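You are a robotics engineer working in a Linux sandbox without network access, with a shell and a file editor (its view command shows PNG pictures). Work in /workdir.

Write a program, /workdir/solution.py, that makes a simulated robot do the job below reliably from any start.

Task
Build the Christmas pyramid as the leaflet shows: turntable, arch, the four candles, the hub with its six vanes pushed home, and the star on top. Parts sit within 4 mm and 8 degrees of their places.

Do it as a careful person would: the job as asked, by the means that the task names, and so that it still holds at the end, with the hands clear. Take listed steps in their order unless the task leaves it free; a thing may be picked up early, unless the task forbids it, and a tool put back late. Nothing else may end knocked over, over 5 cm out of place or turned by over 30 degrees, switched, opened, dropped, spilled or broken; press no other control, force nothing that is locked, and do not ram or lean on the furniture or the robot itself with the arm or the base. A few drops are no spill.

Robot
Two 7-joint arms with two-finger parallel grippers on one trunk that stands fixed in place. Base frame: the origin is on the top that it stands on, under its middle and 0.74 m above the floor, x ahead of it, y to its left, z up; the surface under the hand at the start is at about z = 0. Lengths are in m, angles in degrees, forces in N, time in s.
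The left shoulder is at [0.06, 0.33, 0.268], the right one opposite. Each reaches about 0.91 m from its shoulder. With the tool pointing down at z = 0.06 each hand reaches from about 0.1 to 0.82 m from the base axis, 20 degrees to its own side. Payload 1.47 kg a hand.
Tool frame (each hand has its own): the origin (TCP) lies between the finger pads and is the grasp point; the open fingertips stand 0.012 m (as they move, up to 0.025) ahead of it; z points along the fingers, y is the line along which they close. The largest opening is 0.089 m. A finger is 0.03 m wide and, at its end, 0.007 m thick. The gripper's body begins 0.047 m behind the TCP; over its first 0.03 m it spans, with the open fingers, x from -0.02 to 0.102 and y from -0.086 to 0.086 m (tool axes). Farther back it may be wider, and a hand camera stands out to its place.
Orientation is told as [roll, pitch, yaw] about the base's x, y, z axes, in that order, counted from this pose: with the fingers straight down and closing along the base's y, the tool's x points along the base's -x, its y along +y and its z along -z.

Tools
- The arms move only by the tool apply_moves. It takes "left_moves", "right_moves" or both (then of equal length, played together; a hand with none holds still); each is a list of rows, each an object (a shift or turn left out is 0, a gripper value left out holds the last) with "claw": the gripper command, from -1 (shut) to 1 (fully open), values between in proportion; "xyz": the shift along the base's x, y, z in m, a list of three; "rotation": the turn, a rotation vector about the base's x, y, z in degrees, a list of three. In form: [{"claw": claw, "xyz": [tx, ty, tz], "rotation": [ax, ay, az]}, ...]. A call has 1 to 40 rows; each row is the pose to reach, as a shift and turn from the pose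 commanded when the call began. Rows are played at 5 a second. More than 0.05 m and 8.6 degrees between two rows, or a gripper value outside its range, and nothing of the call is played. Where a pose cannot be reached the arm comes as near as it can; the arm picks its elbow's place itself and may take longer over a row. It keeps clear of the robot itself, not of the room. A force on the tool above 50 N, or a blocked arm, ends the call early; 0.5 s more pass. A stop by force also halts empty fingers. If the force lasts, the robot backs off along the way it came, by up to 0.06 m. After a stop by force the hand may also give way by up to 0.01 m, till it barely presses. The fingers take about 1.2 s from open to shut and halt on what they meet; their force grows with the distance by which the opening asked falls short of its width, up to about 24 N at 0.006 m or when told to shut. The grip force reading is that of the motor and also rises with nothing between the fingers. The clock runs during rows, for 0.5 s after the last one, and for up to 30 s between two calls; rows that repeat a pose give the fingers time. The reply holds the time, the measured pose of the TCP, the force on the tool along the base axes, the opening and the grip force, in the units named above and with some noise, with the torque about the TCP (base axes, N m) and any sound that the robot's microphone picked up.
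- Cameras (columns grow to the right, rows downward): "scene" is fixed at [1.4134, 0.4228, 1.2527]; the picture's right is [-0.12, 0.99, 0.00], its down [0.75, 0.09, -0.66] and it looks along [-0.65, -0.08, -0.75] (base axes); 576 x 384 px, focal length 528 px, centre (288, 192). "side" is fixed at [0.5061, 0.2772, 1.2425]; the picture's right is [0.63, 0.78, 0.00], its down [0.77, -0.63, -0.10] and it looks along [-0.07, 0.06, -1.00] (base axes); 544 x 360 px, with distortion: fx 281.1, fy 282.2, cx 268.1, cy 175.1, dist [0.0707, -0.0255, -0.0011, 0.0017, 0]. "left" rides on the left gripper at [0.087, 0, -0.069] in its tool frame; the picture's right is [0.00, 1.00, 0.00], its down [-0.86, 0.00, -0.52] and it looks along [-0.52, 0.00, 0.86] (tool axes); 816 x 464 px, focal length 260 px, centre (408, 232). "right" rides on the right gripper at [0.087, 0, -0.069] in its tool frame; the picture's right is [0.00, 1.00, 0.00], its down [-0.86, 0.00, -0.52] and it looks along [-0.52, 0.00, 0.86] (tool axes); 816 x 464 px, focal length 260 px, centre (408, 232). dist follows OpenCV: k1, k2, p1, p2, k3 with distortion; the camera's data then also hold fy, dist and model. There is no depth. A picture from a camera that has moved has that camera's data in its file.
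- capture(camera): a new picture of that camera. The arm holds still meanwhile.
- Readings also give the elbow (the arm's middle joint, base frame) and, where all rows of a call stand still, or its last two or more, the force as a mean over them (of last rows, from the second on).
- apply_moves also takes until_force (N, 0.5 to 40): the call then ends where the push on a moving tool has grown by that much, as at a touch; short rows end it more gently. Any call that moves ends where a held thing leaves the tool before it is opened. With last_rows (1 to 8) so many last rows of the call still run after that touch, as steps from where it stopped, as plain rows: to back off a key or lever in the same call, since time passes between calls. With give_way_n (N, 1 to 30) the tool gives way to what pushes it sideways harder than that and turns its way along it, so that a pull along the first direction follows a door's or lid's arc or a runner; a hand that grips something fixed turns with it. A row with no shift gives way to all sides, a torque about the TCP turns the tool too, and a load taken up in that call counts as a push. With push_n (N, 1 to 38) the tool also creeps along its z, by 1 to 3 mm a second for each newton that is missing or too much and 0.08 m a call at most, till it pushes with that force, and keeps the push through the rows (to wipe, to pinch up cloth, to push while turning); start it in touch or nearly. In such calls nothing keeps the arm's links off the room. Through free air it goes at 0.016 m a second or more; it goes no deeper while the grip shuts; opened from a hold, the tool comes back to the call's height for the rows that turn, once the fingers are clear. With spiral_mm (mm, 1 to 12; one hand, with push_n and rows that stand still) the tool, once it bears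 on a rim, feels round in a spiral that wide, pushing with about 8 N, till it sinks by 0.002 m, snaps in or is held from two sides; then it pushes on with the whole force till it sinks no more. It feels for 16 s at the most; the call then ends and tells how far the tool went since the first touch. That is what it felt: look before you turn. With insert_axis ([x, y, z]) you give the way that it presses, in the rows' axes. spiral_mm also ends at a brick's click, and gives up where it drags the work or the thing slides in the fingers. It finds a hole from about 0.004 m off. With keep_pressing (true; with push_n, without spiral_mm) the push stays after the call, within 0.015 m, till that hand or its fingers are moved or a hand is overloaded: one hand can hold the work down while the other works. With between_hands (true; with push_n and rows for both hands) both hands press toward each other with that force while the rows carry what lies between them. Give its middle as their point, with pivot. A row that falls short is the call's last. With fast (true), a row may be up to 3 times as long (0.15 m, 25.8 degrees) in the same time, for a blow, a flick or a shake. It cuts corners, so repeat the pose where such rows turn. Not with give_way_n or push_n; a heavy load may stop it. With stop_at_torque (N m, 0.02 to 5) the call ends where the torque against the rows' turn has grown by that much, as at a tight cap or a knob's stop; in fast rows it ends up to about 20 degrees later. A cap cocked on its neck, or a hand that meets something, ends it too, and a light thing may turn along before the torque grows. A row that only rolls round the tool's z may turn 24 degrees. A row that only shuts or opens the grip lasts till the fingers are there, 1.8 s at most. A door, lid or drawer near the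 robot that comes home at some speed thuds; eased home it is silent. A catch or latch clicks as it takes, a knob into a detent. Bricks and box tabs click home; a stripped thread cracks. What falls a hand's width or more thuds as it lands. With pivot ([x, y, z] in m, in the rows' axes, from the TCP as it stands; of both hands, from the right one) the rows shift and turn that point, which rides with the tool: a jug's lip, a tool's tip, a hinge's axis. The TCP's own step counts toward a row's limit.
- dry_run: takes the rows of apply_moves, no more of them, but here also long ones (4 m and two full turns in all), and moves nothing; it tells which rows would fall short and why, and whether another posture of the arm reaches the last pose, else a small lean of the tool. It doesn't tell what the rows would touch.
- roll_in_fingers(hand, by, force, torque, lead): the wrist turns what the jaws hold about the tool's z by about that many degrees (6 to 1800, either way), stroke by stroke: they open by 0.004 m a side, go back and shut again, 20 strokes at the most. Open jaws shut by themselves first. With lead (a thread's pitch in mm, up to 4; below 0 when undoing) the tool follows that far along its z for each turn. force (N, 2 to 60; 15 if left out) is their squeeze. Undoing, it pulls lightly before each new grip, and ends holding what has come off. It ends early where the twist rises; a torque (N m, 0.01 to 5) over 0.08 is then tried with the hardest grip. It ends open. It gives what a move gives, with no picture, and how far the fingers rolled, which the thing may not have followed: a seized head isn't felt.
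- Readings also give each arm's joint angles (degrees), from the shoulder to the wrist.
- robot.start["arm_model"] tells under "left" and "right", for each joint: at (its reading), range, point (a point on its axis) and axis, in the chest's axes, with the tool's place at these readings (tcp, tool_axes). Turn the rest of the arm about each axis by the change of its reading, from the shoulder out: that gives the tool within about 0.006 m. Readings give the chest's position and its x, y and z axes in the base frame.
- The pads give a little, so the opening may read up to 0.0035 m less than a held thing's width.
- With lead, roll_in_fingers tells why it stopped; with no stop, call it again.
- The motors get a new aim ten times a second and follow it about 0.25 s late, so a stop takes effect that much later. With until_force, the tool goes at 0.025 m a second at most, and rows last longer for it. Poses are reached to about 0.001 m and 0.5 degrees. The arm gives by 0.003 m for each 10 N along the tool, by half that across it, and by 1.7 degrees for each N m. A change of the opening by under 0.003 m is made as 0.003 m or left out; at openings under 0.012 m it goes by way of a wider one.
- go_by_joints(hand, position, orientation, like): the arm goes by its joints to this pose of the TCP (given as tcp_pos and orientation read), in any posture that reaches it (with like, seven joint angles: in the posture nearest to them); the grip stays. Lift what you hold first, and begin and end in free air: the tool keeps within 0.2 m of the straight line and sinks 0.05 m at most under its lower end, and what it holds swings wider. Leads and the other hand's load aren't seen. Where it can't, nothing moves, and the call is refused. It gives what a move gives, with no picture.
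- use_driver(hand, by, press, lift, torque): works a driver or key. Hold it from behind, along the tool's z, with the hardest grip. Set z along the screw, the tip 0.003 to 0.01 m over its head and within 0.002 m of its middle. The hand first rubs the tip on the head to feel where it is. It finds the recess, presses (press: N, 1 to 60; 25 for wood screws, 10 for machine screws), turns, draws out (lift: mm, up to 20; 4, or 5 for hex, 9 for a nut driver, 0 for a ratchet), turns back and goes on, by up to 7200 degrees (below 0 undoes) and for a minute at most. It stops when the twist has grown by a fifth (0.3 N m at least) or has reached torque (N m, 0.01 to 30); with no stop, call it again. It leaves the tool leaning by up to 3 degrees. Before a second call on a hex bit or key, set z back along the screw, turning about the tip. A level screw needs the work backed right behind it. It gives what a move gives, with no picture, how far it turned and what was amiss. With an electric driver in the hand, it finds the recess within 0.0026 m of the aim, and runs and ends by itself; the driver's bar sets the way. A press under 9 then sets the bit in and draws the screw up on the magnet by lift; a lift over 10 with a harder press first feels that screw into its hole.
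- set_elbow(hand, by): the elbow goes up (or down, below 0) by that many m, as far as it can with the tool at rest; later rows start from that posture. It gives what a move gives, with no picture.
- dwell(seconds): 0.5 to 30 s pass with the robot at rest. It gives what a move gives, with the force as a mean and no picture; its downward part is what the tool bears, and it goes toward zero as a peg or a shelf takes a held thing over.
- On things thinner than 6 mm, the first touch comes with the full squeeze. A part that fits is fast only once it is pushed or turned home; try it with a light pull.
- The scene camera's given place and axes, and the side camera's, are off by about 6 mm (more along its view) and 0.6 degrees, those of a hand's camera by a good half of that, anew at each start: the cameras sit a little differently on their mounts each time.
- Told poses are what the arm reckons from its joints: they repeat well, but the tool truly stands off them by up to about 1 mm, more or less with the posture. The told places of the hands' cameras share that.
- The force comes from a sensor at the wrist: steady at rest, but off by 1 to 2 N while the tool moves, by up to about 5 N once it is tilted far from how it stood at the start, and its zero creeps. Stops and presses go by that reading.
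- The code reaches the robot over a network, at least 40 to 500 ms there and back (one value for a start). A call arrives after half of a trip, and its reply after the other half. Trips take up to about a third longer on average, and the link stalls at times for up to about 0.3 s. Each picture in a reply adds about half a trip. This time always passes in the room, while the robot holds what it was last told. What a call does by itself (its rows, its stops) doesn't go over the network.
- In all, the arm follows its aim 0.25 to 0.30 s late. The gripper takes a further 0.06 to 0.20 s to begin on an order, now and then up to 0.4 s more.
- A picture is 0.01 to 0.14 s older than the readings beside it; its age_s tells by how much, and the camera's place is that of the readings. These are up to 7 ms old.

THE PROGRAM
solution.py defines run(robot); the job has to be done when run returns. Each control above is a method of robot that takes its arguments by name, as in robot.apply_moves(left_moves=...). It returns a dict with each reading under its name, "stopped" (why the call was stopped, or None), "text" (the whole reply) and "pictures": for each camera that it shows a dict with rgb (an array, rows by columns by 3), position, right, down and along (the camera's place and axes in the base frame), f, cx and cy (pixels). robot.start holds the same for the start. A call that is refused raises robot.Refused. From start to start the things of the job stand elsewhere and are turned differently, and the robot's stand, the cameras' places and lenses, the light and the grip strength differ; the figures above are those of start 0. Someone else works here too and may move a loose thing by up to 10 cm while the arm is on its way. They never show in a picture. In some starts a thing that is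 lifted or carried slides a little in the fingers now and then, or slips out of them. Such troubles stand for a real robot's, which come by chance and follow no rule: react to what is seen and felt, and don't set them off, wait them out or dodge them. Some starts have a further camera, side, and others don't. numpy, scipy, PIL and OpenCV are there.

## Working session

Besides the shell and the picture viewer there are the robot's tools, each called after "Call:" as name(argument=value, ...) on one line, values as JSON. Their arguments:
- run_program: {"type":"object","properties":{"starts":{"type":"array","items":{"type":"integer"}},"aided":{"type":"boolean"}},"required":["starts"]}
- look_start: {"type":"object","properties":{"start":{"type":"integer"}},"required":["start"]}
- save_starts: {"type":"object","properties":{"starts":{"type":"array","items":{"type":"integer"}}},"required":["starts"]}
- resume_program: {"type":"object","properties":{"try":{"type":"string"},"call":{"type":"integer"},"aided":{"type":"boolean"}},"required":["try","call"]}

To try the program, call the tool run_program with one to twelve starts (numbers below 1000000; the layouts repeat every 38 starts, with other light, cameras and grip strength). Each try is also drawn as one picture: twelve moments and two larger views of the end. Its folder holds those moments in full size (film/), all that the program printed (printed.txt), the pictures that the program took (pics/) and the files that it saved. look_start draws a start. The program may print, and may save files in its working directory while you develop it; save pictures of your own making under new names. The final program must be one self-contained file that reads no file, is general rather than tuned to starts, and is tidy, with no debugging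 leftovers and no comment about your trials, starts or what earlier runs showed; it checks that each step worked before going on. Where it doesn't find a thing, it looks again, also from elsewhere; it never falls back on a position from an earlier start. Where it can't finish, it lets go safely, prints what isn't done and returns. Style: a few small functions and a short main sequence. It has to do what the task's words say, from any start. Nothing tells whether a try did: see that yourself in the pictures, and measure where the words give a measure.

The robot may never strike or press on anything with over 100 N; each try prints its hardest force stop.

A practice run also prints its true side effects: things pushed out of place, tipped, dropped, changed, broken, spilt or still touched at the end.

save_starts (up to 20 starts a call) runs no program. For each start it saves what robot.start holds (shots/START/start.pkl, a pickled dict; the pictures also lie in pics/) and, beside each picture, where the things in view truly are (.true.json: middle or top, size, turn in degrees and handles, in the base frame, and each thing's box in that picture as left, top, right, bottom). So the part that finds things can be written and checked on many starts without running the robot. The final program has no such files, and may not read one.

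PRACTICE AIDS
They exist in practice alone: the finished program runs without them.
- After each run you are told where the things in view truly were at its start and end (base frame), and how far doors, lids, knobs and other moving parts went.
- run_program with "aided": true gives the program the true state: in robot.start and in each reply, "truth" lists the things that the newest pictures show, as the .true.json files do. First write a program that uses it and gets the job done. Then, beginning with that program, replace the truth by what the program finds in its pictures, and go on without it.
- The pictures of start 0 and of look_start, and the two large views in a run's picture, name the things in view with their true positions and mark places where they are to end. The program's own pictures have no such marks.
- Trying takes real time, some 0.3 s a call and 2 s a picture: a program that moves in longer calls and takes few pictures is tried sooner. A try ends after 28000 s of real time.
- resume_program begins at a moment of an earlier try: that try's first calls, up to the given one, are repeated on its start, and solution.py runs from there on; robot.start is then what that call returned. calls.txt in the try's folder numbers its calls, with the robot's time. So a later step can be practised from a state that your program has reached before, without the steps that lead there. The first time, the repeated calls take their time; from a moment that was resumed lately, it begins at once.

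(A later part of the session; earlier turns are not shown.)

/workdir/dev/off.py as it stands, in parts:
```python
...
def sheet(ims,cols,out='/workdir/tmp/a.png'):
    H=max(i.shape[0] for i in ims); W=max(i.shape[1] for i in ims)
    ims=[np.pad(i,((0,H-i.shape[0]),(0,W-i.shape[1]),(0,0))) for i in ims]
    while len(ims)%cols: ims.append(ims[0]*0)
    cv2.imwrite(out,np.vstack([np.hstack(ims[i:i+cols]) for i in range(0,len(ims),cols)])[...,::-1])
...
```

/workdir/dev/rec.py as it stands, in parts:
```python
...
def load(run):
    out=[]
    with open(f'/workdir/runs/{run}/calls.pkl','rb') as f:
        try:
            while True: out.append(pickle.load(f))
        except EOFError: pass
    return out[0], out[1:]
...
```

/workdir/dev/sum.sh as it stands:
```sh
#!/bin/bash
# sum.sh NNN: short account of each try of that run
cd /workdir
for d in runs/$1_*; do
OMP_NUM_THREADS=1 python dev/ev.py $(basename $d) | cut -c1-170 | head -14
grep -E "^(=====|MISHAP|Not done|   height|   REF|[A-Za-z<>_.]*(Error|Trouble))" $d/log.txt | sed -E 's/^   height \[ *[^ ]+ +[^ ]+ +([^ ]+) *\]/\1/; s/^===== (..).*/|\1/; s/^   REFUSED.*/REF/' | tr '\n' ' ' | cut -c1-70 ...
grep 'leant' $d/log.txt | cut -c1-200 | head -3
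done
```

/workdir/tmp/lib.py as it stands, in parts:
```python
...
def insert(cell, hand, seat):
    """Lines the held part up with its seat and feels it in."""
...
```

Call:
run_program(starts=[219,220,222,223,224,225,226,227,228,229,230,231], aided=true)

```text
start 219: the program ran to its end; ended at 716 s after 333 calls; force stops 0; side effects: pyramid hub is still touched; picture: runs/026_start219/film.png
truly, at the start (base frame, m): pyramid turntable middle [0.191, 0.102, 0.11], turned 105.0 degrees; pyramid arch middle [0.103, 0.152, 0.094], turned 39.0 degrees; pyramid hub middle [0.372, 0.018, 0.019], turned 44.0 degrees; pyramid star middle [0.548, 0.192, 0.026], turned 100.0 degrees; pyramid vane middle [0.607, 0.307, 0.055], turned -39.0 degrees; pyramid vane middle [0.646, 0.353, 0.055], turned -39.0 degrees; pyramid vane middle [0.684, 0.4, 0.055], turned -39.0 degrees; pyramid vane middle [0.569, 0.339, 0.055], turned -39.0 degrees; pyramid vane middle [0.607, 0.385, 0.055], turned -39.0 degrees; pyramid vane middle [0.645, 0.431, 0.055], turned -39.0 degrees; pyramid candle middle [0.486, 0.385, 0.049], turned 44.0 degrees; pyramid candle middle [0.516, 0.414, 0.049], turned 44.0 degrees; pyramid candle middle [0.546, 0.444, 0.049], turned 44.0 degrees; pyramid candle middle [0.576, 0.473, 0.049], turned 44.0 degrees; leaflet middle [0.552, 0.678, 0.133], turned 44.0 degrees; candle block middle [0.531, 0.429, 0.012], turned 44.0 degrees
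truly, at the end (base frame, m): pyramid turntable middle [0.399, 0.237, 0.12], turned 104.0 degrees; pyramid arch middle [0.399, 0.236, 0.102], turned 45.0 degrees; pyramid hub middle [0.399, 0.238, 0.217], turned -10.0 degrees; pyramid star middle [0.548, 0.192, 0.026], turned 100.0 degrees; pyramid vane middle [0.418, 0.185, 0.212], turned -70.0 degrees; pyramid vane middle [0.363, 0.194, 0.211], turned -130.0 degrees; pyramid vane middle [0.343, 0.247, 0.211], turned 170.0 degrees; pyramid vane middle [0.379, 0.29, 0.211], turned 110.0 degrees; pyramid vane middle [0.505, 0.442, 0.014], turned 150.0 degrees; pyramid vane middle [0.644, 0.432, 0.055], turned -40.0 degrees; pyramid candle middle [0.399, 0.156, 0.057], turned -135.0 degrees; pyramid candle middle [0.318, 0.237, 0.057], turned 167.0 degrees; pyramid candle middle [0.48, 0.236, 0.057], turned -75.0 degrees; pyramid candle middle [0.398, 0.318, 0.057], turned -77.0 degrees; vane rack middle [0.623, 0.371, 0.013], turned 50.0 degrees; candle block middle [0.531, 0.429, 0.012], turned 44.0 degrees

start 220: the program ran to its end; ended at 774 s after 429 calls; force stops 0; side effects: none; picture: runs/026_start220/film.png
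truly, at the start (base frame, m): pyramid turntable middle [0.268, 0.103, 0.11], turned 32.0 degrees; pyramid arch middle [0.152, 0.125, 0.094], turned 32.0 degrees; pyramid hub middle [0.372, 0.049, 0.019], turned 52.0 degrees; pyramid star middle [0.284, -0.058, 0.026], turned 45.0 degrees; pyramid vane middle [0.699, 0.266, 0.055], turned -37.0 degrees; pyramid vane middle [0.735, 0.314, 0.055], turned -37.0 degrees; pyramid vane middle [0.772, 0.361, 0.055], turned -37.0 degrees; pyramid vane middle [0.659, 0.296, 0.055], turned -37.0 degrees; pyramid vane middle [0.695, 0.344, 0.055], turned -37.0 degrees; pyramid vane middle [0.732, 0.392, 0.055], turned -37.0 degrees; pyramid candle middle [0.503, 0.425, 0.049], turned 58.0 degrees; pyramid candle middle [0.525, 0.461, 0.049], turned 58.0 degrees; pyramid candle middle [0.547, 0.497, 0.049], turned 58.0 degrees; pyramid candle middle [0.569, 0.532, 0.049], turned 58.0 degrees; pyramid base middle [0.4, 0.237, 0.019], turned 45.0 degrees; candle block middle [0.536, 0.479, 0.012], turned 58.0 degrees
truly, at the end (base frame, m): pyramid turntable middle [0.4, 0.236, 0.12], turned 47.0 degrees; pyramid arch middle [0.4, 0.236, 0.102], turned 45.0 degrees; pyramid hub middle [0.4, 0.237, 0.217], turned 76.0 degrees; pyramid star middle [0.4, 0.237, 0.25], turned 75.0 degrees; pyramid vane middle [0.455, 0.252, 0.212], turned 15.0 degrees; pyramid vane middle [0.44, 0.197, 0.212], turned -45.0 degrees; pyramid vane middle [0.386, 0.182, 0.212], turned -105.0 degrees; pyramid vane middle [0.346, 0.222, 0.212], turned -165.0 degrees; pyramid vane middle [0.36, 0.276, 0.212], turned 135.0 degrees; pyramid vane middle [0.414, 0.291, 0.212], turned 75.0 degrees; pyramid candle middle [0.4, 0.156, 0.057], turned -75.0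 degrees; pyramid candle middle [0.318, 0.237, 0.057], turned 165.0 degrees; pyramid candle middle [0.48, 0.237, 0.057], turned -75.0 degrees; pyramid candle middle [0.4, 0.318, 0.057], turned -165.0 degrees; leaflet middle [0.394, 0.702, 0.133], turned 57.0 degrees; candle block middle [0.536, 0.479, 0.012], turned 58.0 degrees

start 222: the program ran to its end; ended at 761 s after 411 calls; force stops 0; side effects: none; picture: runs/026_start222/film.png
truly, at the start (base frame, m): pyramid turntable middle [0.155, 0.223, 0.098], turned 74.0 degrees; pyramid arch middle [0.152, 0.077, 0.094], turned 45.0 degrees; pyramid hub middle [0.321, -0.033, 0.019], turned 37.0 degrees; pyramid star middle [0.267, -0.083, 0.026], turned 175.0 degrees; pyramid vane middle [0.677, 0.305, 0.055], turned -38.0 degrees; pyramid vane middle [0.714, 0.352, 0.055], turned -38.0 degrees; pyramid vane middle [0.752, 0.399, 0.055], turned -38.0 degrees; pyramid vane middle [0.638, 0.336, 0.055], turned -38.0 degrees; pyramid vane middle [0.675, 0.383, 0.055], turned -38.0 degrees; pyramid vane middle [0.712, 0.43, 0.055], turned -38.0 degrees; pyramid candle middle [0.54, 0.384, 0.049], turned 53.0 degrees; pyramid candle middle [0.565, 0.418, 0.049], turned 53.0 degrees; pyramid candle middle [0.59, 0.451, 0.049], turned 53.0 degrees; pyramid candle middle [0.615, 0.485, 0.049], turned 53.0 degrees; leaflet middle [0.489, 0.655, 0.133], turned 32.0 degrees; pyramid base middle [0.4, 0.237, 0.019], turned 45.0 degrees
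truly, at the end (base frame, m): pyramid turntable middle [0.399, 0.237, 0.12], turned -164.0 degrees; pyramid arch middle [0.399, 0.236, 0.102], turned 45.0 degrees; pyramid hub middle [0.399, 0.237, 0.217], turned 51.0 degrees; pyramid star middle [0.399, 0.237, 0.25], turned 110.0 degrees; pyramid vane middle [0.456, 0.227, 0.212], turned -10.0 degrees; pyramid vane middle [0.419, 0.184, 0.212], turned -70.0 degrees; pyramid vane middle [0.363, 0.194, 0.212], turned -130.0 degrees; pyramid vane middle [0.344, 0.247, 0.212], turned 170.0 degrees; pyramid vane middle [0.38, 0.29, 0.212], turned 110.0 degrees; pyramid vane middle [0.435, 0.28, 0.212], turned 50.0 degrees; pyramid candle middle [0.399, 0.318, 0.057], turned -135.0 degrees; pyramid candle middle [0.48, 0.236, 0.057], turned -75.0 degrees; pyramid candle middle [0.318, 0.237, 0.057], turned 165.0 degrees; pyramid candle middle [0.4, 0.155, 0.057], turned 105.0 degrees; leaflet middle [0.489, 0.655, 0.133], turned 32.0 degrees

start 223: the program ran to its end; ended at 768 s after 400 calls; force stops 0; side effects: none; picture: runs/026_start223/film.png
truly, at the start (base frame, m): pyramid turntable middle [0.099, -0.07, 0.098], turned -52.0 degrees; pyramid arch middle [0.146, 0.109, 0.094], turned 31.0 degrees; pyramid hub middle [0.448, 0.07, 0.019], turned 33.0 degrees; pyramid star middle [0.357, -0.045, 0.026], turned -150.0 degrees; pyramid vane middle [0.657, 0.299, 0.055], turned -26.0 degrees; pyramid vane middle [0.683, 0.353, 0.055], turned -26.0 degrees; pyramid vane middle [0.709, 0.408, 0.055], turned -26.0 degrees; pyramid vane middle [0.612, 0.321, 0.055], turned -26.0 degrees; pyramid vane middle [0.638, 0.375, 0.055], turned -26.0 degrees; pyramid vane middle [0.664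, 0.429, 0.055], turned -26.0 degrees; pyramid candle middle [0.481, 0.449, 0.049], turned 39.0 degrees; pyramid candle middle [0.514, 0.476, 0.049], turned 39.0 degrees; pyramid candle middle [0.547, 0.502, 0.049], turned 39.0 degrees; pyramid candle middle [0.579, 0.529, 0.049], turned 39.0 degrees; leaflet middle [0.336, 0.607, 0.133], turned 47.0 degrees; candle block middle [0.53, 0.489, 0.012], turned 39.0 degrees
truly, at the end (base frame, m): pyramid turntable middle [0.4, 0.237, 0.12], turned -73.0 degrees; pyramid arch middle [0.4, 0.236, 0.102], turned 45.0 degrees; pyramid hub middle [0.4, 0.237, 0.217], turned 76.0 degrees; pyramid star middle [0.4, 0.237, 0.25], turned -104.0 degrees; pyramid vane middle [0.414, 0.291, 0.212], turned 75.0 degrees; pyramid vane middle [0.36, 0.276, 0.212], turned 135.0 degrees; pyramid vane middle [0.346, 0.222, 0.212], turned -165.0 degrees; pyramid vane middle [0.386, 0.182, 0.212], turned -105.0 degrees; pyramid vane middle [0.44, 0.197, 0.212], turned -45.0 degrees; pyramid vane middle [0.454, 0.251, 0.212], turned 15.0 degrees; pyramid candle middle [0.399, 0.155, 0.057], turned -135.0 degrees; pyramid candle middle [0.318, 0.237, 0.057], turned 165.0 degrees; pyramid candle middle [0.48, 0.236, 0.057], turned -75.0 degrees; pyramid candle middle [0.399, 0.318, 0.057], turned 105.0 degrees; leaflet middle [0.336, 0.607, 0.133], turned 47.0 degrees; candle block middle [0.53, 0.489, 0.012], turned 39.0 degrees

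start 224: the program ran to its end; ended at 733 s after 405 calls; force stops 0; side effects: none; picture: runs/026_start224/film.png
truly, at the start (base frame, m): pyramid turntable middle [0.124, 0.188, 0.098], turned -148.0 degrees; pyramid arch middle [0.151, 0.067, 0.094], turned 49.0 degrees; pyramid hub middle [0.387, -0.033, 0.019], turned 53.0 degrees; pyramid star middle [0.596, 0.151, 0.026], turned 34.0 degrees; pyramid vane middle [0.601, 0.307, 0.055], turned -68.0 degrees; pyramid vane middle [0.657, 0.329, 0.055], turned -68.0 degrees; pyramid vane middle [0.713, 0.352, 0.055], turned -68.0 degrees; pyramid vane middle [0.583, 0.353, 0.055], turned -68.0 degrees; pyramid vane middle [0.638, 0.376, 0.055], turned -68.0 degrees; pyramid vane middle [0.694, 0.398, 0.055], turned -68.0 degrees; pyramid candle middle [0.49, 0.391, 0.049], turned 40.0 degrees; pyramid candle middle [0.522, 0.418, 0.049], turned 40.0 degrees; pyramid candle middle [0.554, 0.445, 0.049], turned 40.0 degrees; pyramid candle middle [0.587, 0.472, 0.049], turned 40.0 degrees; leaflet middle [0.541, 0.69, 0.133], turned 53.0 degrees; candle block middle [0.538, 0.432, 0.012], turned 40.0 degrees
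truly, at the end (base frame, m): pyramid turntable middle [0.4, 0.237, 0.12], turned -44.0 degrees; pyramid arch middle [0.4, 0.237, 0.102], turned 45.0 degrees; pyramid hub middle [0.4, 0.237, 0.217], turned 50.0 degrees; pyramid star middle [0.399, 0.237, 0.25], turned 51.0 degrees; pyramid vane middle [0.436, 0.28, 0.212], turned 50.0 degrees; pyramid vane middle [0.38, 0.289, 0.212], turned 110.0 degrees; pyramid vane middle [0.344, 0.246, 0.212], turned 170.0 degrees; pyramid vane middle [0.364, 0.194, 0.212], turned -130.0 degrees; pyramid vane middle [0.419, 0.184, 0.212], turned -70.0 degrees; pyramid vane middle [0.456, 0.227, 0.212], turned -10.0 degrees; pyramid candle middle [0.4, 0.318, 0.057], turned -45.0 degrees; pyramid candle middle [0.48, 0.237, 0.057], turned -75.0 degrees; pyramid candle middle [0.319, 0.236, 0.057], turned 165.0 degrees; pyramid candle middle [0.4, 0.156, 0.057], turned -135.0 degrees; leaflet middle [0.541, 0.69, 0.133], turned 53.0 degrees; candle block middle [0.538, 0.432, 0.012], turned 40.0 degrees

start 225: the program ran to its end; ended at 751 s after 412 calls; force stops 0; side effects: none; picture: runs/026_start225/film.png
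truly, at the start (base frame, m): pyramid turntable middle [0.151, 0.031, 0.098], turned -53.0 degrees; pyramid arch middle [0.136, 0.188, 0.094], turned 39.0 degrees; pyramid hub middle [0.307, 0.111, 0.019], turned 50.0 degrees; pyramid star middle [0.313, -0.041, 0.026], turned -112.0 degrees; pyramid vane middle [0.618, 0.261, 0.055], turned -27.0 degrees; pyramid vane middle [0.645, 0.315, 0.055], turned -27.0 degrees; pyramid vane middle [0.672, 0.368, 0.055], turned -27.0 degrees; pyramid vane middle [0.574, 0.283, 0.055], turned -27.0 degrees; pyramid vane middle [0.601, 0.337, 0.055], turned -27.0 degrees; pyramid vane middle [0.628, 0.391, 0.055], turned -27.0 degrees; pyramid candle middle [0.398, 0.504, 0.049], turned 16.0 degrees; pyramid candle middle [0.438, 0.516, 0.049], turned 16.0 degrees; pyramid candle middle [0.479, 0.527, 0.049], turned 16.0 degrees; pyramid candle middle [0.519, 0.539, 0.049], turned 16.0 degrees; candle block middle [0.458, 0.522, 0.012], turned 16.0 degrees; leaflet middle [0.381, 0.735, 0.133], turned 50.0 degrees
truly, at the end (base frame, m): pyramid turntable middle [0.4, 0.237, 0.12], turned 48.0 degrees; pyramid arch middle [0.399, 0.236, 0.102], turned 45.0 degrees; pyramid hub middle [0.399, 0.236, 0.217], turned 20.0 degrees; pyramid star middle [0.4, 0.236, 0.25], turned -99.0 degrees; pyramid vane middle [0.452, 0.256, 0.212], turned 20.0 degrees; pyramid vane middle [0.442, 0.2, 0.212], turned -40.0 degrees; pyramid vane middle [0.39, 0.181, 0.212], turned -100.0 degrees; pyramid vane middle [0.346, 0.217, 0.212], turned -160.0 degrees; pyramid vane middle [0.356, 0.273, 0.212], turned 140.0 degrees; pyramid vane middle [0.409, 0.292, 0.212], turned 80.0 degrees; pyramid candle middle [0.4, 0.318, 0.057], turned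 165.0 degrees; pyramid candle middle [0.48, 0.236, 0.057], turned 165.0 degrees; pyramid candle middle [0.318, 0.237, 0.057], turned 135.0 degrees; pyramid candle middle [0.4, 0.156, 0.057], turned 165.0 degrees; leaflet middle [0.393, 0.749, 0.133], turned 49.0 degrees; candle block middle [0.458, 0.522, 0.012], turned 16.0 degrees

start 226: the program ran to its end; ended at 784 s after 444 calls; force stops 0; side effects: none; picture: runs/026_start226/film.png
truly, at the start (base frame, m): pyramid turntable middle [0.226, 0.075, 0.11], turned 9.0 degrees; pyramid arch middle [0.175, 0.158, 0.094], turned 19.0 degrees; pyramid hub middle [0.304, -0.024, 0.019], turned 22.0 degrees; pyramid star middle [0.184, -0.107, 0.026], turned -142.0 degrees; pyramid vane middle [0.576, 0.291, 0.055], turned -70.0 degrees; pyramid vane middle [0.632, 0.311, 0.055], turned -70.0 degrees; pyramid vane middle [0.689, 0.331, 0.055], turned -70.0 degrees; pyramid vane middle [0.559, 0.338, 0.055], turned -70.0 degrees; pyramid vane middle [0.615, 0.358, 0.055], turned -70.0 degrees; pyramid vane middle [0.672, 0.378, 0.055], turned -70.0 degrees; pyramid candle middle [0.468, 0.455, 0.049], turned 46.0 degrees; pyramid candle middle [0.497, 0.485, 0.049], turned 46.0 degrees; pyramid candle middle [0.526, 0.515, 0.049], turned 46.0 degrees; pyramid candle middle [0.556, 0.545, 0.049], turned 46.0 degrees; pyramid base middle [0.4, 0.237, 0.019], turned 45.0 degrees; leaflet middle [0.428, 0.689, 0.133], turned 56.0 degrees
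truly, at the end (base frame, m): pyramid turntable middle [0.4, 0.237, 0.12], turned 48.0 degrees; pyramid arch middle [0.4, 0.236, 0.102], turned 45.0 degrees; pyramid hub middle [0.4, 0.237, 0.217], turned 15.0 degrees; pyramid star middle [0.4, 0.237, 0.25], turned -105.0 degrees; pyramid vane middle [0.454, 0.251, 0.212], turned 14.0 degrees; pyramid vane middle [0.439, 0.197, 0.212], turned -46.0 degrees; pyramid vane middle [0.385, 0.182, 0.212], turned -106.0 degrees; pyramid vane middle [0.345, 0.222, 0.212], turned -166.0 degrees; pyramid vane middle [0.36, 0.277, 0.212], turned 134.0 degrees; pyramid vane middle [0.414, 0.291, 0.212], turned 74.0 degrees; pyramid candle middle [0.4, 0.317, 0.057], turned -165.0 degrees; pyramid candle middle [0.481, 0.236, 0.057], turned -75.0 degrees; pyramid candle middle [0.319, 0.236, 0.057], turned 165.0 degrees; pyramid candle middle [0.4, 0.156, 0.057], turned -45.0 degrees; leaflet middle [0.428, 0.689, 0.133], turned 56.0 degrees; candle block middle [0.512, 0.5, 0.012], turned 46.0 degrees

start 227: the program ran to its end; ended at 897 s after 416 calls; force stops 0; side effects: none; picture: runs/026_start227/film.png
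truly, at the start (base frame, m): pyramid turntable middle [0.139, 0.111, 0.11], turned -79.0 degrees; pyramid arch middle [0.091, 0.191, 0.094], turned 55.0 degrees; pyramid hub middle [0.371, -0.001, 0.019], turned 56.0 degrees; pyramid star middle [0.441, 0.057, 0.026], turned 92.0 degrees; pyramid vane middle [0.657, 0.294, 0.055], turned -20.0 degrees; pyramid vane middle [0.678, 0.35, 0.055], turned -20.0 degrees; pyramid vane middle [0.699, 0.406, 0.055], turned -20.0 degrees; pyramid vane middle [0.61, 0.311, 0.055], turned -20.0 degrees; pyramid vane middle [0.631, 0.367, 0.055], turned -20.0 degrees; pyramid vane middle [0.652, 0.423, 0.055], turned -20.0 degrees; pyramid candle middle [0.473, 0.386, 0.049], turned 50.0 degrees; pyramid candle middle [0.5, 0.418, 0.049], turned 50.0 degrees; pyramid candle middle [0.527, 0.45, 0.049], turned 50.0 degrees; pyramid candle middle [0.554, 0.482, 0.049], turned 50.0 degrees; candle block middle [0.513, 0.434, 0.012], turned 50.0 degrees; leaflet middle [0.459, 0.72, 0.133], turned 44.0 degrees
truly, at the end (base frame, m): pyramid turntable middle [0.4, 0.237, 0.12], turned -14.0 degrees; pyramid arch middle [0.4, 0.237, 0.102], turned -135.0 degrees; pyramid hub middle [0.4, 0.237, 0.217], turned 76.0 degrees; pyramid star middle [0.4, 0.237, 0.25], turned 75.0 degrees; pyramid vane middle [0.454, 0.252, 0.212], turned 15.0 degrees; pyramid vane middle [0.44, 0.198, 0.212], turned -45.0 degrees; pyramid vane middle [0.385, 0.183, 0.212], turned -105.0 degrees; pyramid vane middle [0.346, 0.223, 0.212], turned -165.0 degrees; pyramid vane middle [0.36, 0.277, 0.212], turned 135.0 degrees; pyramid vane middle [0.414, 0.292, 0.212], turned 75.0 degrees; pyramid candle middle [0.399, 0.318, 0.057], turned -135.0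 degrees; pyramid candle middle [0.48, 0.237, 0.057], turned -75.0 degrees; pyramid candle middle [0.318, 0.237, 0.057], turned 167.0 degrees; pyramid candle middle [0.4, 0.156, 0.057], turned -45.0 degrees; leaflet middle [0.459, 0.72, 0.133], turned 44.0 degrees; candle block middle [0.513, 0.434, 0.012], turned 50.0 degrees

start 228: the program ran to its end; ended at 765 s after 411 calls; force stops 0; side effects: none; picture: runs/026_start228/film.png
truly, at the start (base frame, m): pyramid turntable middle [0.151, 0.069, 0.11], turned -40.0 degrees; pyramid arch middle [0.134, 0.191, 0.094], turned 48.0 degrees; pyramid hub middle [0.272, 0.009, 0.019], turned 10.0 degrees; pyramid star middle [0.114, -0.109, 0.026], turned 44.0 degrees; pyramid vane middle [0.65, 0.277, 0.055], turned -40.0 degrees; pyramid vane middle [0.689, 0.322, 0.055], turned -40.0 degrees; pyramid vane middle [0.727, 0.368, 0.055], turned -40.0 degrees; pyramid vane middle [0.612, 0.309, 0.055], turned -40.0 degrees; pyramid vane middle [0.651, 0.355, 0.055], turned -40.0 degrees; pyramid vane middle [0.689, 0.401, 0.055], turned -40.0 degrees; pyramid candle middle [0.504, 0.378, 0.049], turned 45.0 degrees; pyramid candle middle [0.533, 0.408, 0.049], turned 45.0 degrees; pyramid candle middle [0.563, 0.438, 0.049], turned 45.0 degrees; pyramid candle middle [0.592, 0.468, 0.049], turned 45.0 degrees; candle block middle [0.548, 0.423, 0.012], turned 45.0 degrees; pyramid base middle [0.4, 0.237, 0.019], turned 45.0 degrees
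truly, at the end (base frame, m): pyramid turntable middle [0.4, 0.237, 0.12], turned 47.0 degrees; pyramid arch middle [0.4, 0.237, 0.102], turned -135.0 degrees; pyramid hub middle [0.399, 0.237, 0.217], turned 51.0 degrees; pyramid star middle [0.4, 0.237, 0.25], turned 51.0 degrees; pyramid vane middle [0.436, 0.28, 0.212], turned 50.0 degrees; pyramid vane middle [0.38, 0.29, 0.212], turned 110.0 degrees; pyramid vane middle [0.344, 0.247, 0.212], turned 170.0 degrees; pyramid vane middle [0.363, 0.194, 0.212], turned -130.0 degrees; pyramid vane middle [0.419, 0.184, 0.212], turned -70.0 degrees; pyramid vane middle [0.455, 0.227, 0.212], turned -10.0 degrees; pyramid candle middle [0.4, 0.156, 0.057], turned -45.0 degrees; pyramid candle middle [0.319, 0.236, 0.057], turned 165.0 degrees; pyramid candle middle [0.481, 0.237, 0.057], turned -75.0 degrees; pyramid candle middle [0.4, 0.318, 0.057], turned -165.0 degrees; leaflet middle [0.539, 0.701, 0.133], turned 55.0 degrees

start 229: the program ran to its end; ended at 895 s after 404 calls; force stops 0; side effects: none; picture: runs/026_start229/film.png
truly, at the start (base frame, m): pyramid turntable middle [0.188, -0.007, 0.098], turned 140.0 degrees; pyramid arch middle [0.131, 0.113, 0.094], turned 76.0 degrees; pyramid hub middle [0.371, -0.02, 0.019], turned 35.0 degrees; pyramid star middle [0.282, -0.102, 0.026], turned -148.0 degrees; pyramid vane middle [0.683, 0.288, 0.055], turned -20.0 degrees; pyramid vane middle [0.704, 0.344, 0.055], turned -20.0 degrees; pyramid vane middle [0.725, 0.401, 0.055], turned -20.0 degrees; pyramid vane middle [0.636, 0.305, 0.055], turned -20.0 degrees; pyramid vane middle [0.657, 0.362, 0.055], turned -20.0 degrees; pyramid vane middle [0.678, 0.418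, 0.055], turned -20.0 degrees; pyramid candle middle [0.528, 0.399, 0.049], turned 42.0 degrees; pyramid candle middle [0.559, 0.428, 0.049], turned 42.0 degrees; pyramid candle middle [0.59, 0.456, 0.049], turned 42.0 degrees; pyramid candle middle [0.621, 0.484, 0.049], turned 42.0 degrees; leaflet middle [0.556, 0.669, 0.133], turned 46.0 degrees; candle block middle [0.575, 0.442, 0.012], turned 42.0 degrees
truly, at the end (base frame, m): pyramid turntable middle [0.399, 0.237, 0.12], turned 80.0 degrees; pyramid arch middle [0.399, 0.237, 0.102], turned -135.0 degrees; pyramid hub middle [0.399, 0.237, 0.217], turned 50.0 degrees; pyramid star middle [0.399, 0.237, 0.25], turned -70.0 degrees; pyramid vane middle [0.455, 0.227, 0.212], turned -11.0 degrees; pyramid vane middle [0.418, 0.183, 0.212], turned -71.0 degrees; pyramid vane middle [0.363, 0.194, 0.212], turned -131.0 degrees; pyramid vane middle [0.344, 0.247, 0.212], turned 169.0 degrees; pyramid vane middle [0.38, 0.29, 0.212], turned 109.0 degrees; pyramid vane middle [0.435, 0.28, 0.212], turned 49.0 degrees; pyramid candle middle [0.399, 0.318, 0.057], turned -165.0 degrees; pyramid candle middle [0.48, 0.238, 0.057], turned -76.0 degrees; pyramid candle middle [0.318, 0.237, 0.057], turned 165.0 degrees; pyramid candle middle [0.4, 0.156, 0.057], turned -75.0 degrees; leaflet middle [0.556, 0.669, 0.133], turned 46.0 degrees

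start 230: the program ran to its end; ended at 656 s after 356 calls; force stops 0; side effects: pyramid hub is still touched; picture: runs/026_start230/film.png
truly, at the start (base frame, m): pyramid turntable middle [0.554, 0.129, 0.098], turned -54.0 degrees; pyramid arch middle [0.141, 0.098, 0.094], turned 53.0 degrees; pyramid hub middle [0.412, 0.026, 0.019], turned 29.0 degrees; pyramid star middle [0.236, -0.185, 0.026], turned 44.0 degrees; pyramid vane middle [0.679, 0.304, 0.055], turned -19.0 degrees; pyramid vane middle [0.699, 0.361, 0.055], turned -19.0 degrees; pyramid vane middle [0.719, 0.417, 0.055], turned -19.0 degrees; pyramid vane middle [0.632, 0.321, 0.055], turned -19.0 degrees; pyramid vane middle [0.652, 0.377, 0.055], turned -19.0 degrees; pyramid vane middle [0.672, 0.434, 0.055], turned -19.0 degrees; pyramid candle middle [0.496, 0.397, 0.049], turned 45.0 degrees; pyramid candle middle [0.526, 0.427, 0.049], turned 45.0 degrees; pyramid candle middle [0.555, 0.456, 0.049], turned 45.0 degrees; pyramid candle middle [0.585, 0.486, 0.049], turned 45.0 degrees; candle block middle [0.54, 0.442, 0.012], turned 45.0 degrees; pyramid base middle [0.4, 0.237, 0.019], turned 45.0 degrees
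truly, at the end (base frame, m): pyramid turntable middle [0.4, 0.236, 0.12], turned -39.0 degrees; pyramid arch middle [0.4, 0.236, 0.102], turned 45.0 degrees; pyramid hub middle [0.4, 0.236, 0.217], turned 51.0 degrees; pyramid star middle [0.236, -0.185, 0.026], turned 44.0 degrees; pyramid vane middle [0.61, 0.375, 0.011], turned 136.0 degrees; pyramid vane middle [0.38, 0.289, 0.212], turned 110.0 degrees; pyramid vane middle [0.344, 0.246, 0.211], turned 170.0 degrees; pyramid vane middle [0.364, 0.193, 0.211], turned -130.0 degrees; pyramid vane middle [0.42, 0.184, 0.212], turned -70.0 degrees; pyramid vane middle [0.455, 0.227, 0.212], turned -10.0 degrees; pyramid candle middle [0.4, 0.318, 0.057], turned -165.0 degrees; pyramid candle middle [0.481, 0.237, 0.057], turned -75.0 degrees; pyramid candle middle [0.319, 0.237, 0.057], turned 165.0 degrees; pyramid candle middle [0.4, 0.156, 0.057], turned 105.0 degrees; vane rack middle [0.673, 0.37, 0.013], turned 71.0 degrees; pyramid base middle [0.4, 0.237, 0.019], turned 45.0 degrees

start 231: the program ran to its end; ended at 827 s after 432 calls; force stops 0; side effects: none; picture: runs/026_start231/film.png
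truly, at the start (base frame, m): pyramid turntable middle [0.196, 0.11, 0.11], turned 130.0 degrees; pyramid arch middle [0.13, 0.174, 0.094], turned 61.0 degrees; pyramid hub middle [0.262, 0.019, 0.019], turned 56.0 degrees; pyramid star middle [0.346, -0.002, 0.026], turned -101.0 degrees; pyramid vane middle [0.669, 0.252, 0.055], turned -32.0 degrees; pyramid vane middle [0.7, 0.303, 0.055], turned -32.0 degrees; pyramid vane middle [0.732, 0.354, 0.055], turned -32.0 degrees; pyramid vane middle [0.626, 0.278, 0.055], turned -32.0 degrees; pyramid vane middle [0.658, 0.329, 0.055], turned -32.0 degrees; pyramid vane middle [0.689, 0.38, 0.055], turned -32.0 degrees; pyramid candle middle [0.517, 0.331, 0.049], turned 60.0 degrees; pyramid candle middle [0.538, 0.367, 0.049], turned 60.0 degrees; pyramid candle middle [0.559, 0.403, 0.049], turned 60.0 degrees; pyramid candle middle [0.58, 0.44, 0.049], turned 60.0 degrees; pyramid base middle [0.4, 0.237, 0.019], turned 45.0 degrees; leaflet middle [0.37, 0.644, 0.133], turned 26.0 degrees
truly, at the end (base frame, m): pyramid turntable middle [0.4, 0.236, 0.12], turned 108.0 degrees; pyramid arch middle [0.399, 0.236, 0.102], turned -135.0 degrees; pyramid hub middle [0.4, 0.236, 0.217], turned 16.0 degrees; pyramid star middle [0.399, 0.236, 0.25], turned -104.0 degrees; pyramid vane middle [0.414, 0.29, 0.212], turned 75.0 degrees; pyramid vane middle [0.36, 0.276, 0.212], turned 135.0 degrees; pyramid vane middle [0.345, 0.221, 0.212], turned -165.0 degrees; pyramid vane middle [0.385, 0.182, 0.212], turned -105.0 degrees; pyramid vane middle [0.44, 0.196, 0.212], turned -45.0 degrees; pyramid vane middle [0.454, 0.251, 0.212], turned 15.0 degrees; pyramid candle middle [0.4, 0.156, 0.057], turned -45.0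 degrees; pyramid candle middle [0.319, 0.237, 0.057], turned 165.0 degrees; pyramid candle middle [0.481, 0.236, 0.057], turned -75.0 degrees; pyramid candle middle [0.4, 0.318, 0.057], turned -165.0 degrees; leaflet middle [0.37, 0.644, 0.133], turned 26.0 degrees
```

```bash
cd /workdir; dev/sum.sh 026 2>&1 | grep -v radii | cut -c1-420
```

```text
== 026_start219
  [296] left vane in hand [-0.5 -0.5 34. ] -> [ 0.   0.2 47.7] tilt 90 apply_moves tcp [566.8 341.  129.7]
  [299] left vane in hand [ 0.   0.2 47.7] -> [-1.6  1.6 47.6] tilt 145 capture tcp [482.3 336.7 212.4]
  [327] left EMPTY at [550.6 408.8 166. ] go_by_joints t 702.0
|tu 0.01 |ar 0.46 |ca 0.42 |ca 0.39 |ca 0.2 |ca 0.59 |hu -0.5 |va 2.7 1.73 |va 1.97 |va 2.21 1.74 REF |va 2.58 1.73 |va MISHAP the left arm was stopped on its way MISHAP no grasp suits the vane MISHAP no grasp suits the vane MISHAP no grasp suits the vane MISHAP no grasp suits the vane MISHAP no grasp suits the vane <run_path>.Trouble: the vane could not be put in its place 

== 026_start220
|tu 0.57 |ar 0.74 |ca 0.37 |ca 0.15 |ca 0.16 |ca -0.03 |hu -0.46 |va 1.65 |va 0.86 |va REF REF REF REF REF REF MISHAP the left arm finds no way REF REF REF REF REF REF MISHAP the left arm finds no way 0.62 |va 0.21 |va 0.19 |va 15.41 0.81 |st 0.31 

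== 026_start222
  [60] left arch in hand [-0.9 -0.8 86.2] -> [-2.1  0.3 93.2] tilt 1 go_by_joints tcp [397.  236.1 412.2]
|tu REF REF REF REF REF REF MISHAP the left arm finds no way 0.03 |ar 0.25 |ca -0.02 |ca -0.12 |ca 0.19 |ca 0.11 |hu -0.35 |va 1.8 |va 0.27 |va -0.18 |va 0.07 |va 0.31 |va -0.01 |st 0.3 

== 026_start223
  [127] left candle in hand [-0.8 -0.8 26.8] -> [ 0.5  0.9 26.1] tilt 55 go_by_joints tcp [ 41.1 113.6 219. ]
  [209] left vane in hand [ 0.6 -1.1 33.8] -> [ 0.7  1.  32.9] tilt 145 go_by_joints tcp [434.4 363.5 211.7]
|tu 0.01 |ar 0. |ca -0.76 |ca -0.2 |ca -0.68 |ca 11.7 -0.18 |hu -0.84 |va 0.9 |va 1.18 |va 0.95 |va 0.91 |va 0.66 |va 0.87 |st -0.17 

== 026_start224
|tu -0.07 |ar -0.69 |ca 0.07 |ca 0.06 |ca -0.07 |ca -0.39 |hu -0.62 |va 1.36 |va 0.38 |va 0.16 |va 0.65 |va REF REF REF REF 0.39 |va 0.89 |st -0.19 

== 026_start225
  [72] leaflet moved [381. 735. 133.] -> [393. 749. 133.] yaw 49.0
|tu -0.04 |ar 0.58 |ca 0.17 |ca 0.41 |ca -0.01 |ca 0.8 |hu -0.61 |va REF REF 0.31 |va -0.27 |va -0.03 |va REF REF 0.8 |va 1.09 |va -0.12 |st -0.25 

== 026_start226
|tu 0.63 |ar REF REF REF REF REF REF MISHAP the right arm finds no way REF REF REF REF REF REF MISHAP the right arm finds no way 16.4 -0.3 |ca -0.2 |ca -0.33 |ca 0.16 |ca -0.11 |hu -0.14 |va 1.48 |va REF 0.68 |va 0.94 |va 1. |va 1.02 |va 0.88 |st REF REF REF REF REF REF MISHAP the left arm finds no way -0.67 

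== 026_start227
  [375] left vane in hand [ 1.4 -0.  34.6] -> [-1.8 -0.1 36.9] tilt 145 go_by_joints tcp [432.9 364.1 210.1]
|tu -0.4 |ar -0.27 |ca 11.66 -0.31 |ca 0.21 |ca -0.29 |ca -0.04 |hu -0.72 |va 15.42 -0.33 |va 0.05 |va -0.4 |va -0.11 |va -0.42 |va -0.37 |st 0.04 

== 026_start228
|tu 0.5 |ar 0.22 |ca 12.78 12. 12.05 -0.04 |ca 0.3 |ca 0.82 |ca 0.37 |hu -0.54 |va 1.01 |va 0.95 |va 0.4 |va 0.65 |va 0.44 |va 0.72 |st REF -0.49 

== 026_start229
  [51] left arch in hand [-1.9  2.3 86.6] -> [-3.1 -0.2 86.7] tilt 1 go_by_joints tcp [401.5 238.8 410.6]
  [207] left vane in hand [-1.5 -1.6 35.5] -> [-2.9  0.2 35.4] tilt 145 capture tcp [482.4 338.  213.3]
|tu -0.28 |ar 0.14 |ca -0.33 |ca 0.04 |ca 0.41 |ca 0.7 |hu -0.24 |va REF REF REF REF 0.67 |va 0.43 |va -0.01 |va -0.09 |va 0.47 |va 0.17 |st REF -0.36 

== 026_start230
  [294] left vane in hand [-0.1  0.2 34. ] -> [-2.2 -0.  38.8] tilt 145 go_by_joints tcp [482.  337.3 213.8]
  [352] left EMPTY at [604.5 370.8 149.6] go_by_joints t 645.0
|tu -0.72 |ar -0.33 |ca -0.31 |ca -0.65 |ca 0.38 |ca -0.28 |hu -0.39 |va 0.3 |va 0.46 |va 0.11 |va 0.64 |va 0.46 |va MISHAP the left arm was stopped on its way MISHAP no grasp suits the vane MISHAP no grasp suits the vane MISHAP no grasp suits the vane MISHAP no grasp suits the vane MISHAP no grasp suits the vane <run_path>.Trouble: the vane could not be put in its place 

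== 026_start231
  [192] hub moved [262.  19.  19.] -> [277.  44.  20.] yaw 58.0
  [193] hub moved [277.  44.  20.] -> [291.  67.  19.] yaw 63.0
  [194] hub moved [291.  67.  19.] -> [293.  72.  19.] yaw 62.0
|tu 0.3 |ar 0.6 |ca 0.32 |ca -0.25 |ca 12.28 12.54 12.36 12.8 13.07 1.04 |ca -0.23 |hu MISHAP the hub is not where it was -0.35 |va 0.74 |va 0.67 |va 0.44 |va 0.04 |va 0.07 |va 0.49 |st -0.35 
```

```bash
cd /workdir; for r in 219 230; do grep -B4 -A6 "left the tool" runs/026_start$r/log.txt | cut -c1-250; done; python - <<'E'
import sys; sys.path.insert(0,'/workdir/dev'); from off import *
for r in ('219','230'):
    start,calls=load('026_start'+r)
    for t in calls[-1][2]['truth']:
        if 'vane' in t['name'] and t['centre'][2]<.03: print(t)
ims=[]
for r in ('219','230'):
    im=cv2.imread(f'/workdir/runs/026_start{r}/film.png')[600:1000,:,::-1]; ims.append(im)
sheet(ims,1)
E
```

```text
   see vane 0.54 [604.4 387.5  11. ] y50.1 t4.1 e[-1.2 -0.2 -1.1] | vane rack 0.69 [623.6 371.5  -1. ] y50.1 t0.1 e[-0.4  0.5 -2. ]
   [324 1546s/8.4] apply_m left t=694.8 [604.2 387.8  88.9] [0.0, 0.0, -129.8] F [-0.3, -0.1, 0.5] w 24.8  
   [325 1550s/4.4] apply_m left t=696.5 [604.3 387.7  88.9] [0.1, 0.0, -129.8] F [-0.5, -0.1, 0.6] w 3.2  
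   [326 1560s/9.2] apply_m left t=699.3 [605.6 389.3 128.9] [-0.1, -1.6, -129.7] F [-0.5, 0.1, 0.7] w 3.2  
   [327 1569s/8.6] go_by_j left t=702.0 [550.6 408.8 166. ] [-10.7, 6.4, -87.0] F [-1.0, 0.6, 1.1] w 0.0 [ -4  16  -2 105  -7  69  90] stopped (left hand): the held thing left the tool; the commanded pose is now the measured one
MISHAP the left arm was stopped on its way
   [328 1574s/4.5] go_by_j left t=703.9 [550.8 408.7 317. ] [-10.7, 6.3, -87.2] F [-1.0, 0.4, 1.3] w 0.0 [-4 13 -3 85 -6 92 88] 
   [329 1579s/6.0] go_by_j left t=705.7 [610.  381.6 128.8] [-4.0, -0.1, -129.6] F [-0.3, 0.2, 0.9] w 0.0 [ -7  24   3 102  -5  57  49] 
   [330 1593s/13.5] apply_m left t=711.1 [608.7 384.6  86.7] [-3.9, -0.1, -130.0] F [-0.8, 0.3, 0.8] w 0.0  
   [331 1596s/3.5] apply_m left t=712.6 [608.7 384.6  86.8] [-3.9, -0.1, -130.0] F [-0.9, 0.6, 1.0] w 24.8  
   [332 1604s/7.6] apply_m left t=715.6 [610.6 382.2 131.8] [-3.9, -0.1, -130.0] F [-0.5, 0.2, 0.6] w 24.8  
   see vane 0.76 [676.1 305.3  11.1] y-109.4 t3.9 e[-1.2  0.3 -1. ] | vane rack 0.74 [672.5 370.2  -0.7] y-109.4 t0.2 e[-0.5  0.1 -1.7]
   [349 1525s/8.4] apply_m left t=639.1 [676.8 305.4  88.4] [-0.1, 0.0, -109.3] F [-0.7, -0.6, -0.1] w 25.0  
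   [350 1529s/4.5] apply_m left t=640.5 [676.7 305.3  88.5] [-0.1, 0.0, -109.3] F [-0.8, -0.6, 0.0] w 3.2  
   [351 1537s/8.4] apply_m left t=643.2 [676.6 305.2 128.2] [-0.1, 0.0, -109.3] F [-0.9, -0.4, -0.1] w 3.2  
   [352 1544s/6.5] go_by_j left t=645.0 [604.5 370.8 149.6] [-11.2, 6.0, -78.4] F [-1.1, 0.4, -1.5] w 0.0 [ -8  28   7  90  -7  74 103] heard: thud | stopped (left hand): the held thing left the tool; the commanded pose is now the measured one
MISHAP the left arm was stopped on its way
   [353 1549s/4.7] go_by_j left t=646.4 [683.5 303.2 128.2] [-3.9, 0.2, -109.2] F [-0.6, -0.4, -0.6] w 0.0 [-18  43  31  78 -23  70  86] 
   [354 1563s/13.6] apply_m left t=651.5 [681.1 303.2  86.8] [-3.8, 0.1, -109.6] F [-0.8, -0.5, 0.0] w 0.0  
   [355 1566s/3.3] apply_m left t=652.9 [681.1 303.2  86.8] [-3.8, 0.1, -109.6] F [-0.9, -0.4, -0.1] w 25.0  
   [356 1574s/8.1] apply_m left t=655.8 [684.  302.3 131.9] [-3.8, 0.1, -109.6] F [-0.9, -0.3, -0.3] w 25.0  
MISHAP no grasp suits the vane
{'name': 'pyramid vane', 'centre': [0.505, 0.442, 0.014], 'size': [0.086, 0.042, 0.003], 'yaw': 150.0, 'tilt': 16, 'foot_top_z': [-0.001, 0.028]}
{'name': 'vane rack', 'centre': [0.623, 0.371, 0.013], 'size': [0.19, 0.095, 0.025], 'yaw': 50.0, 'tilt': 0, 'foot_top_z': [0.0, 0.025]}
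{'name': 'pyramid vane', 'centre': [0.61, 0.375, 0.011], 'size': [0.086, 0.042, 0.003], 'yaw': 136.0, 'tilt': 12, 'foot_top_z': [-0.001, 0.022]}
{'name': 'vane rack', 'centre': [0.673, 0.37, 0.013], 'size': [0.19, 0.095, 0.025], 'yaw': 71.0, 'tilt': 0, 'foot_top_z': [0.0, 0.025]}
```

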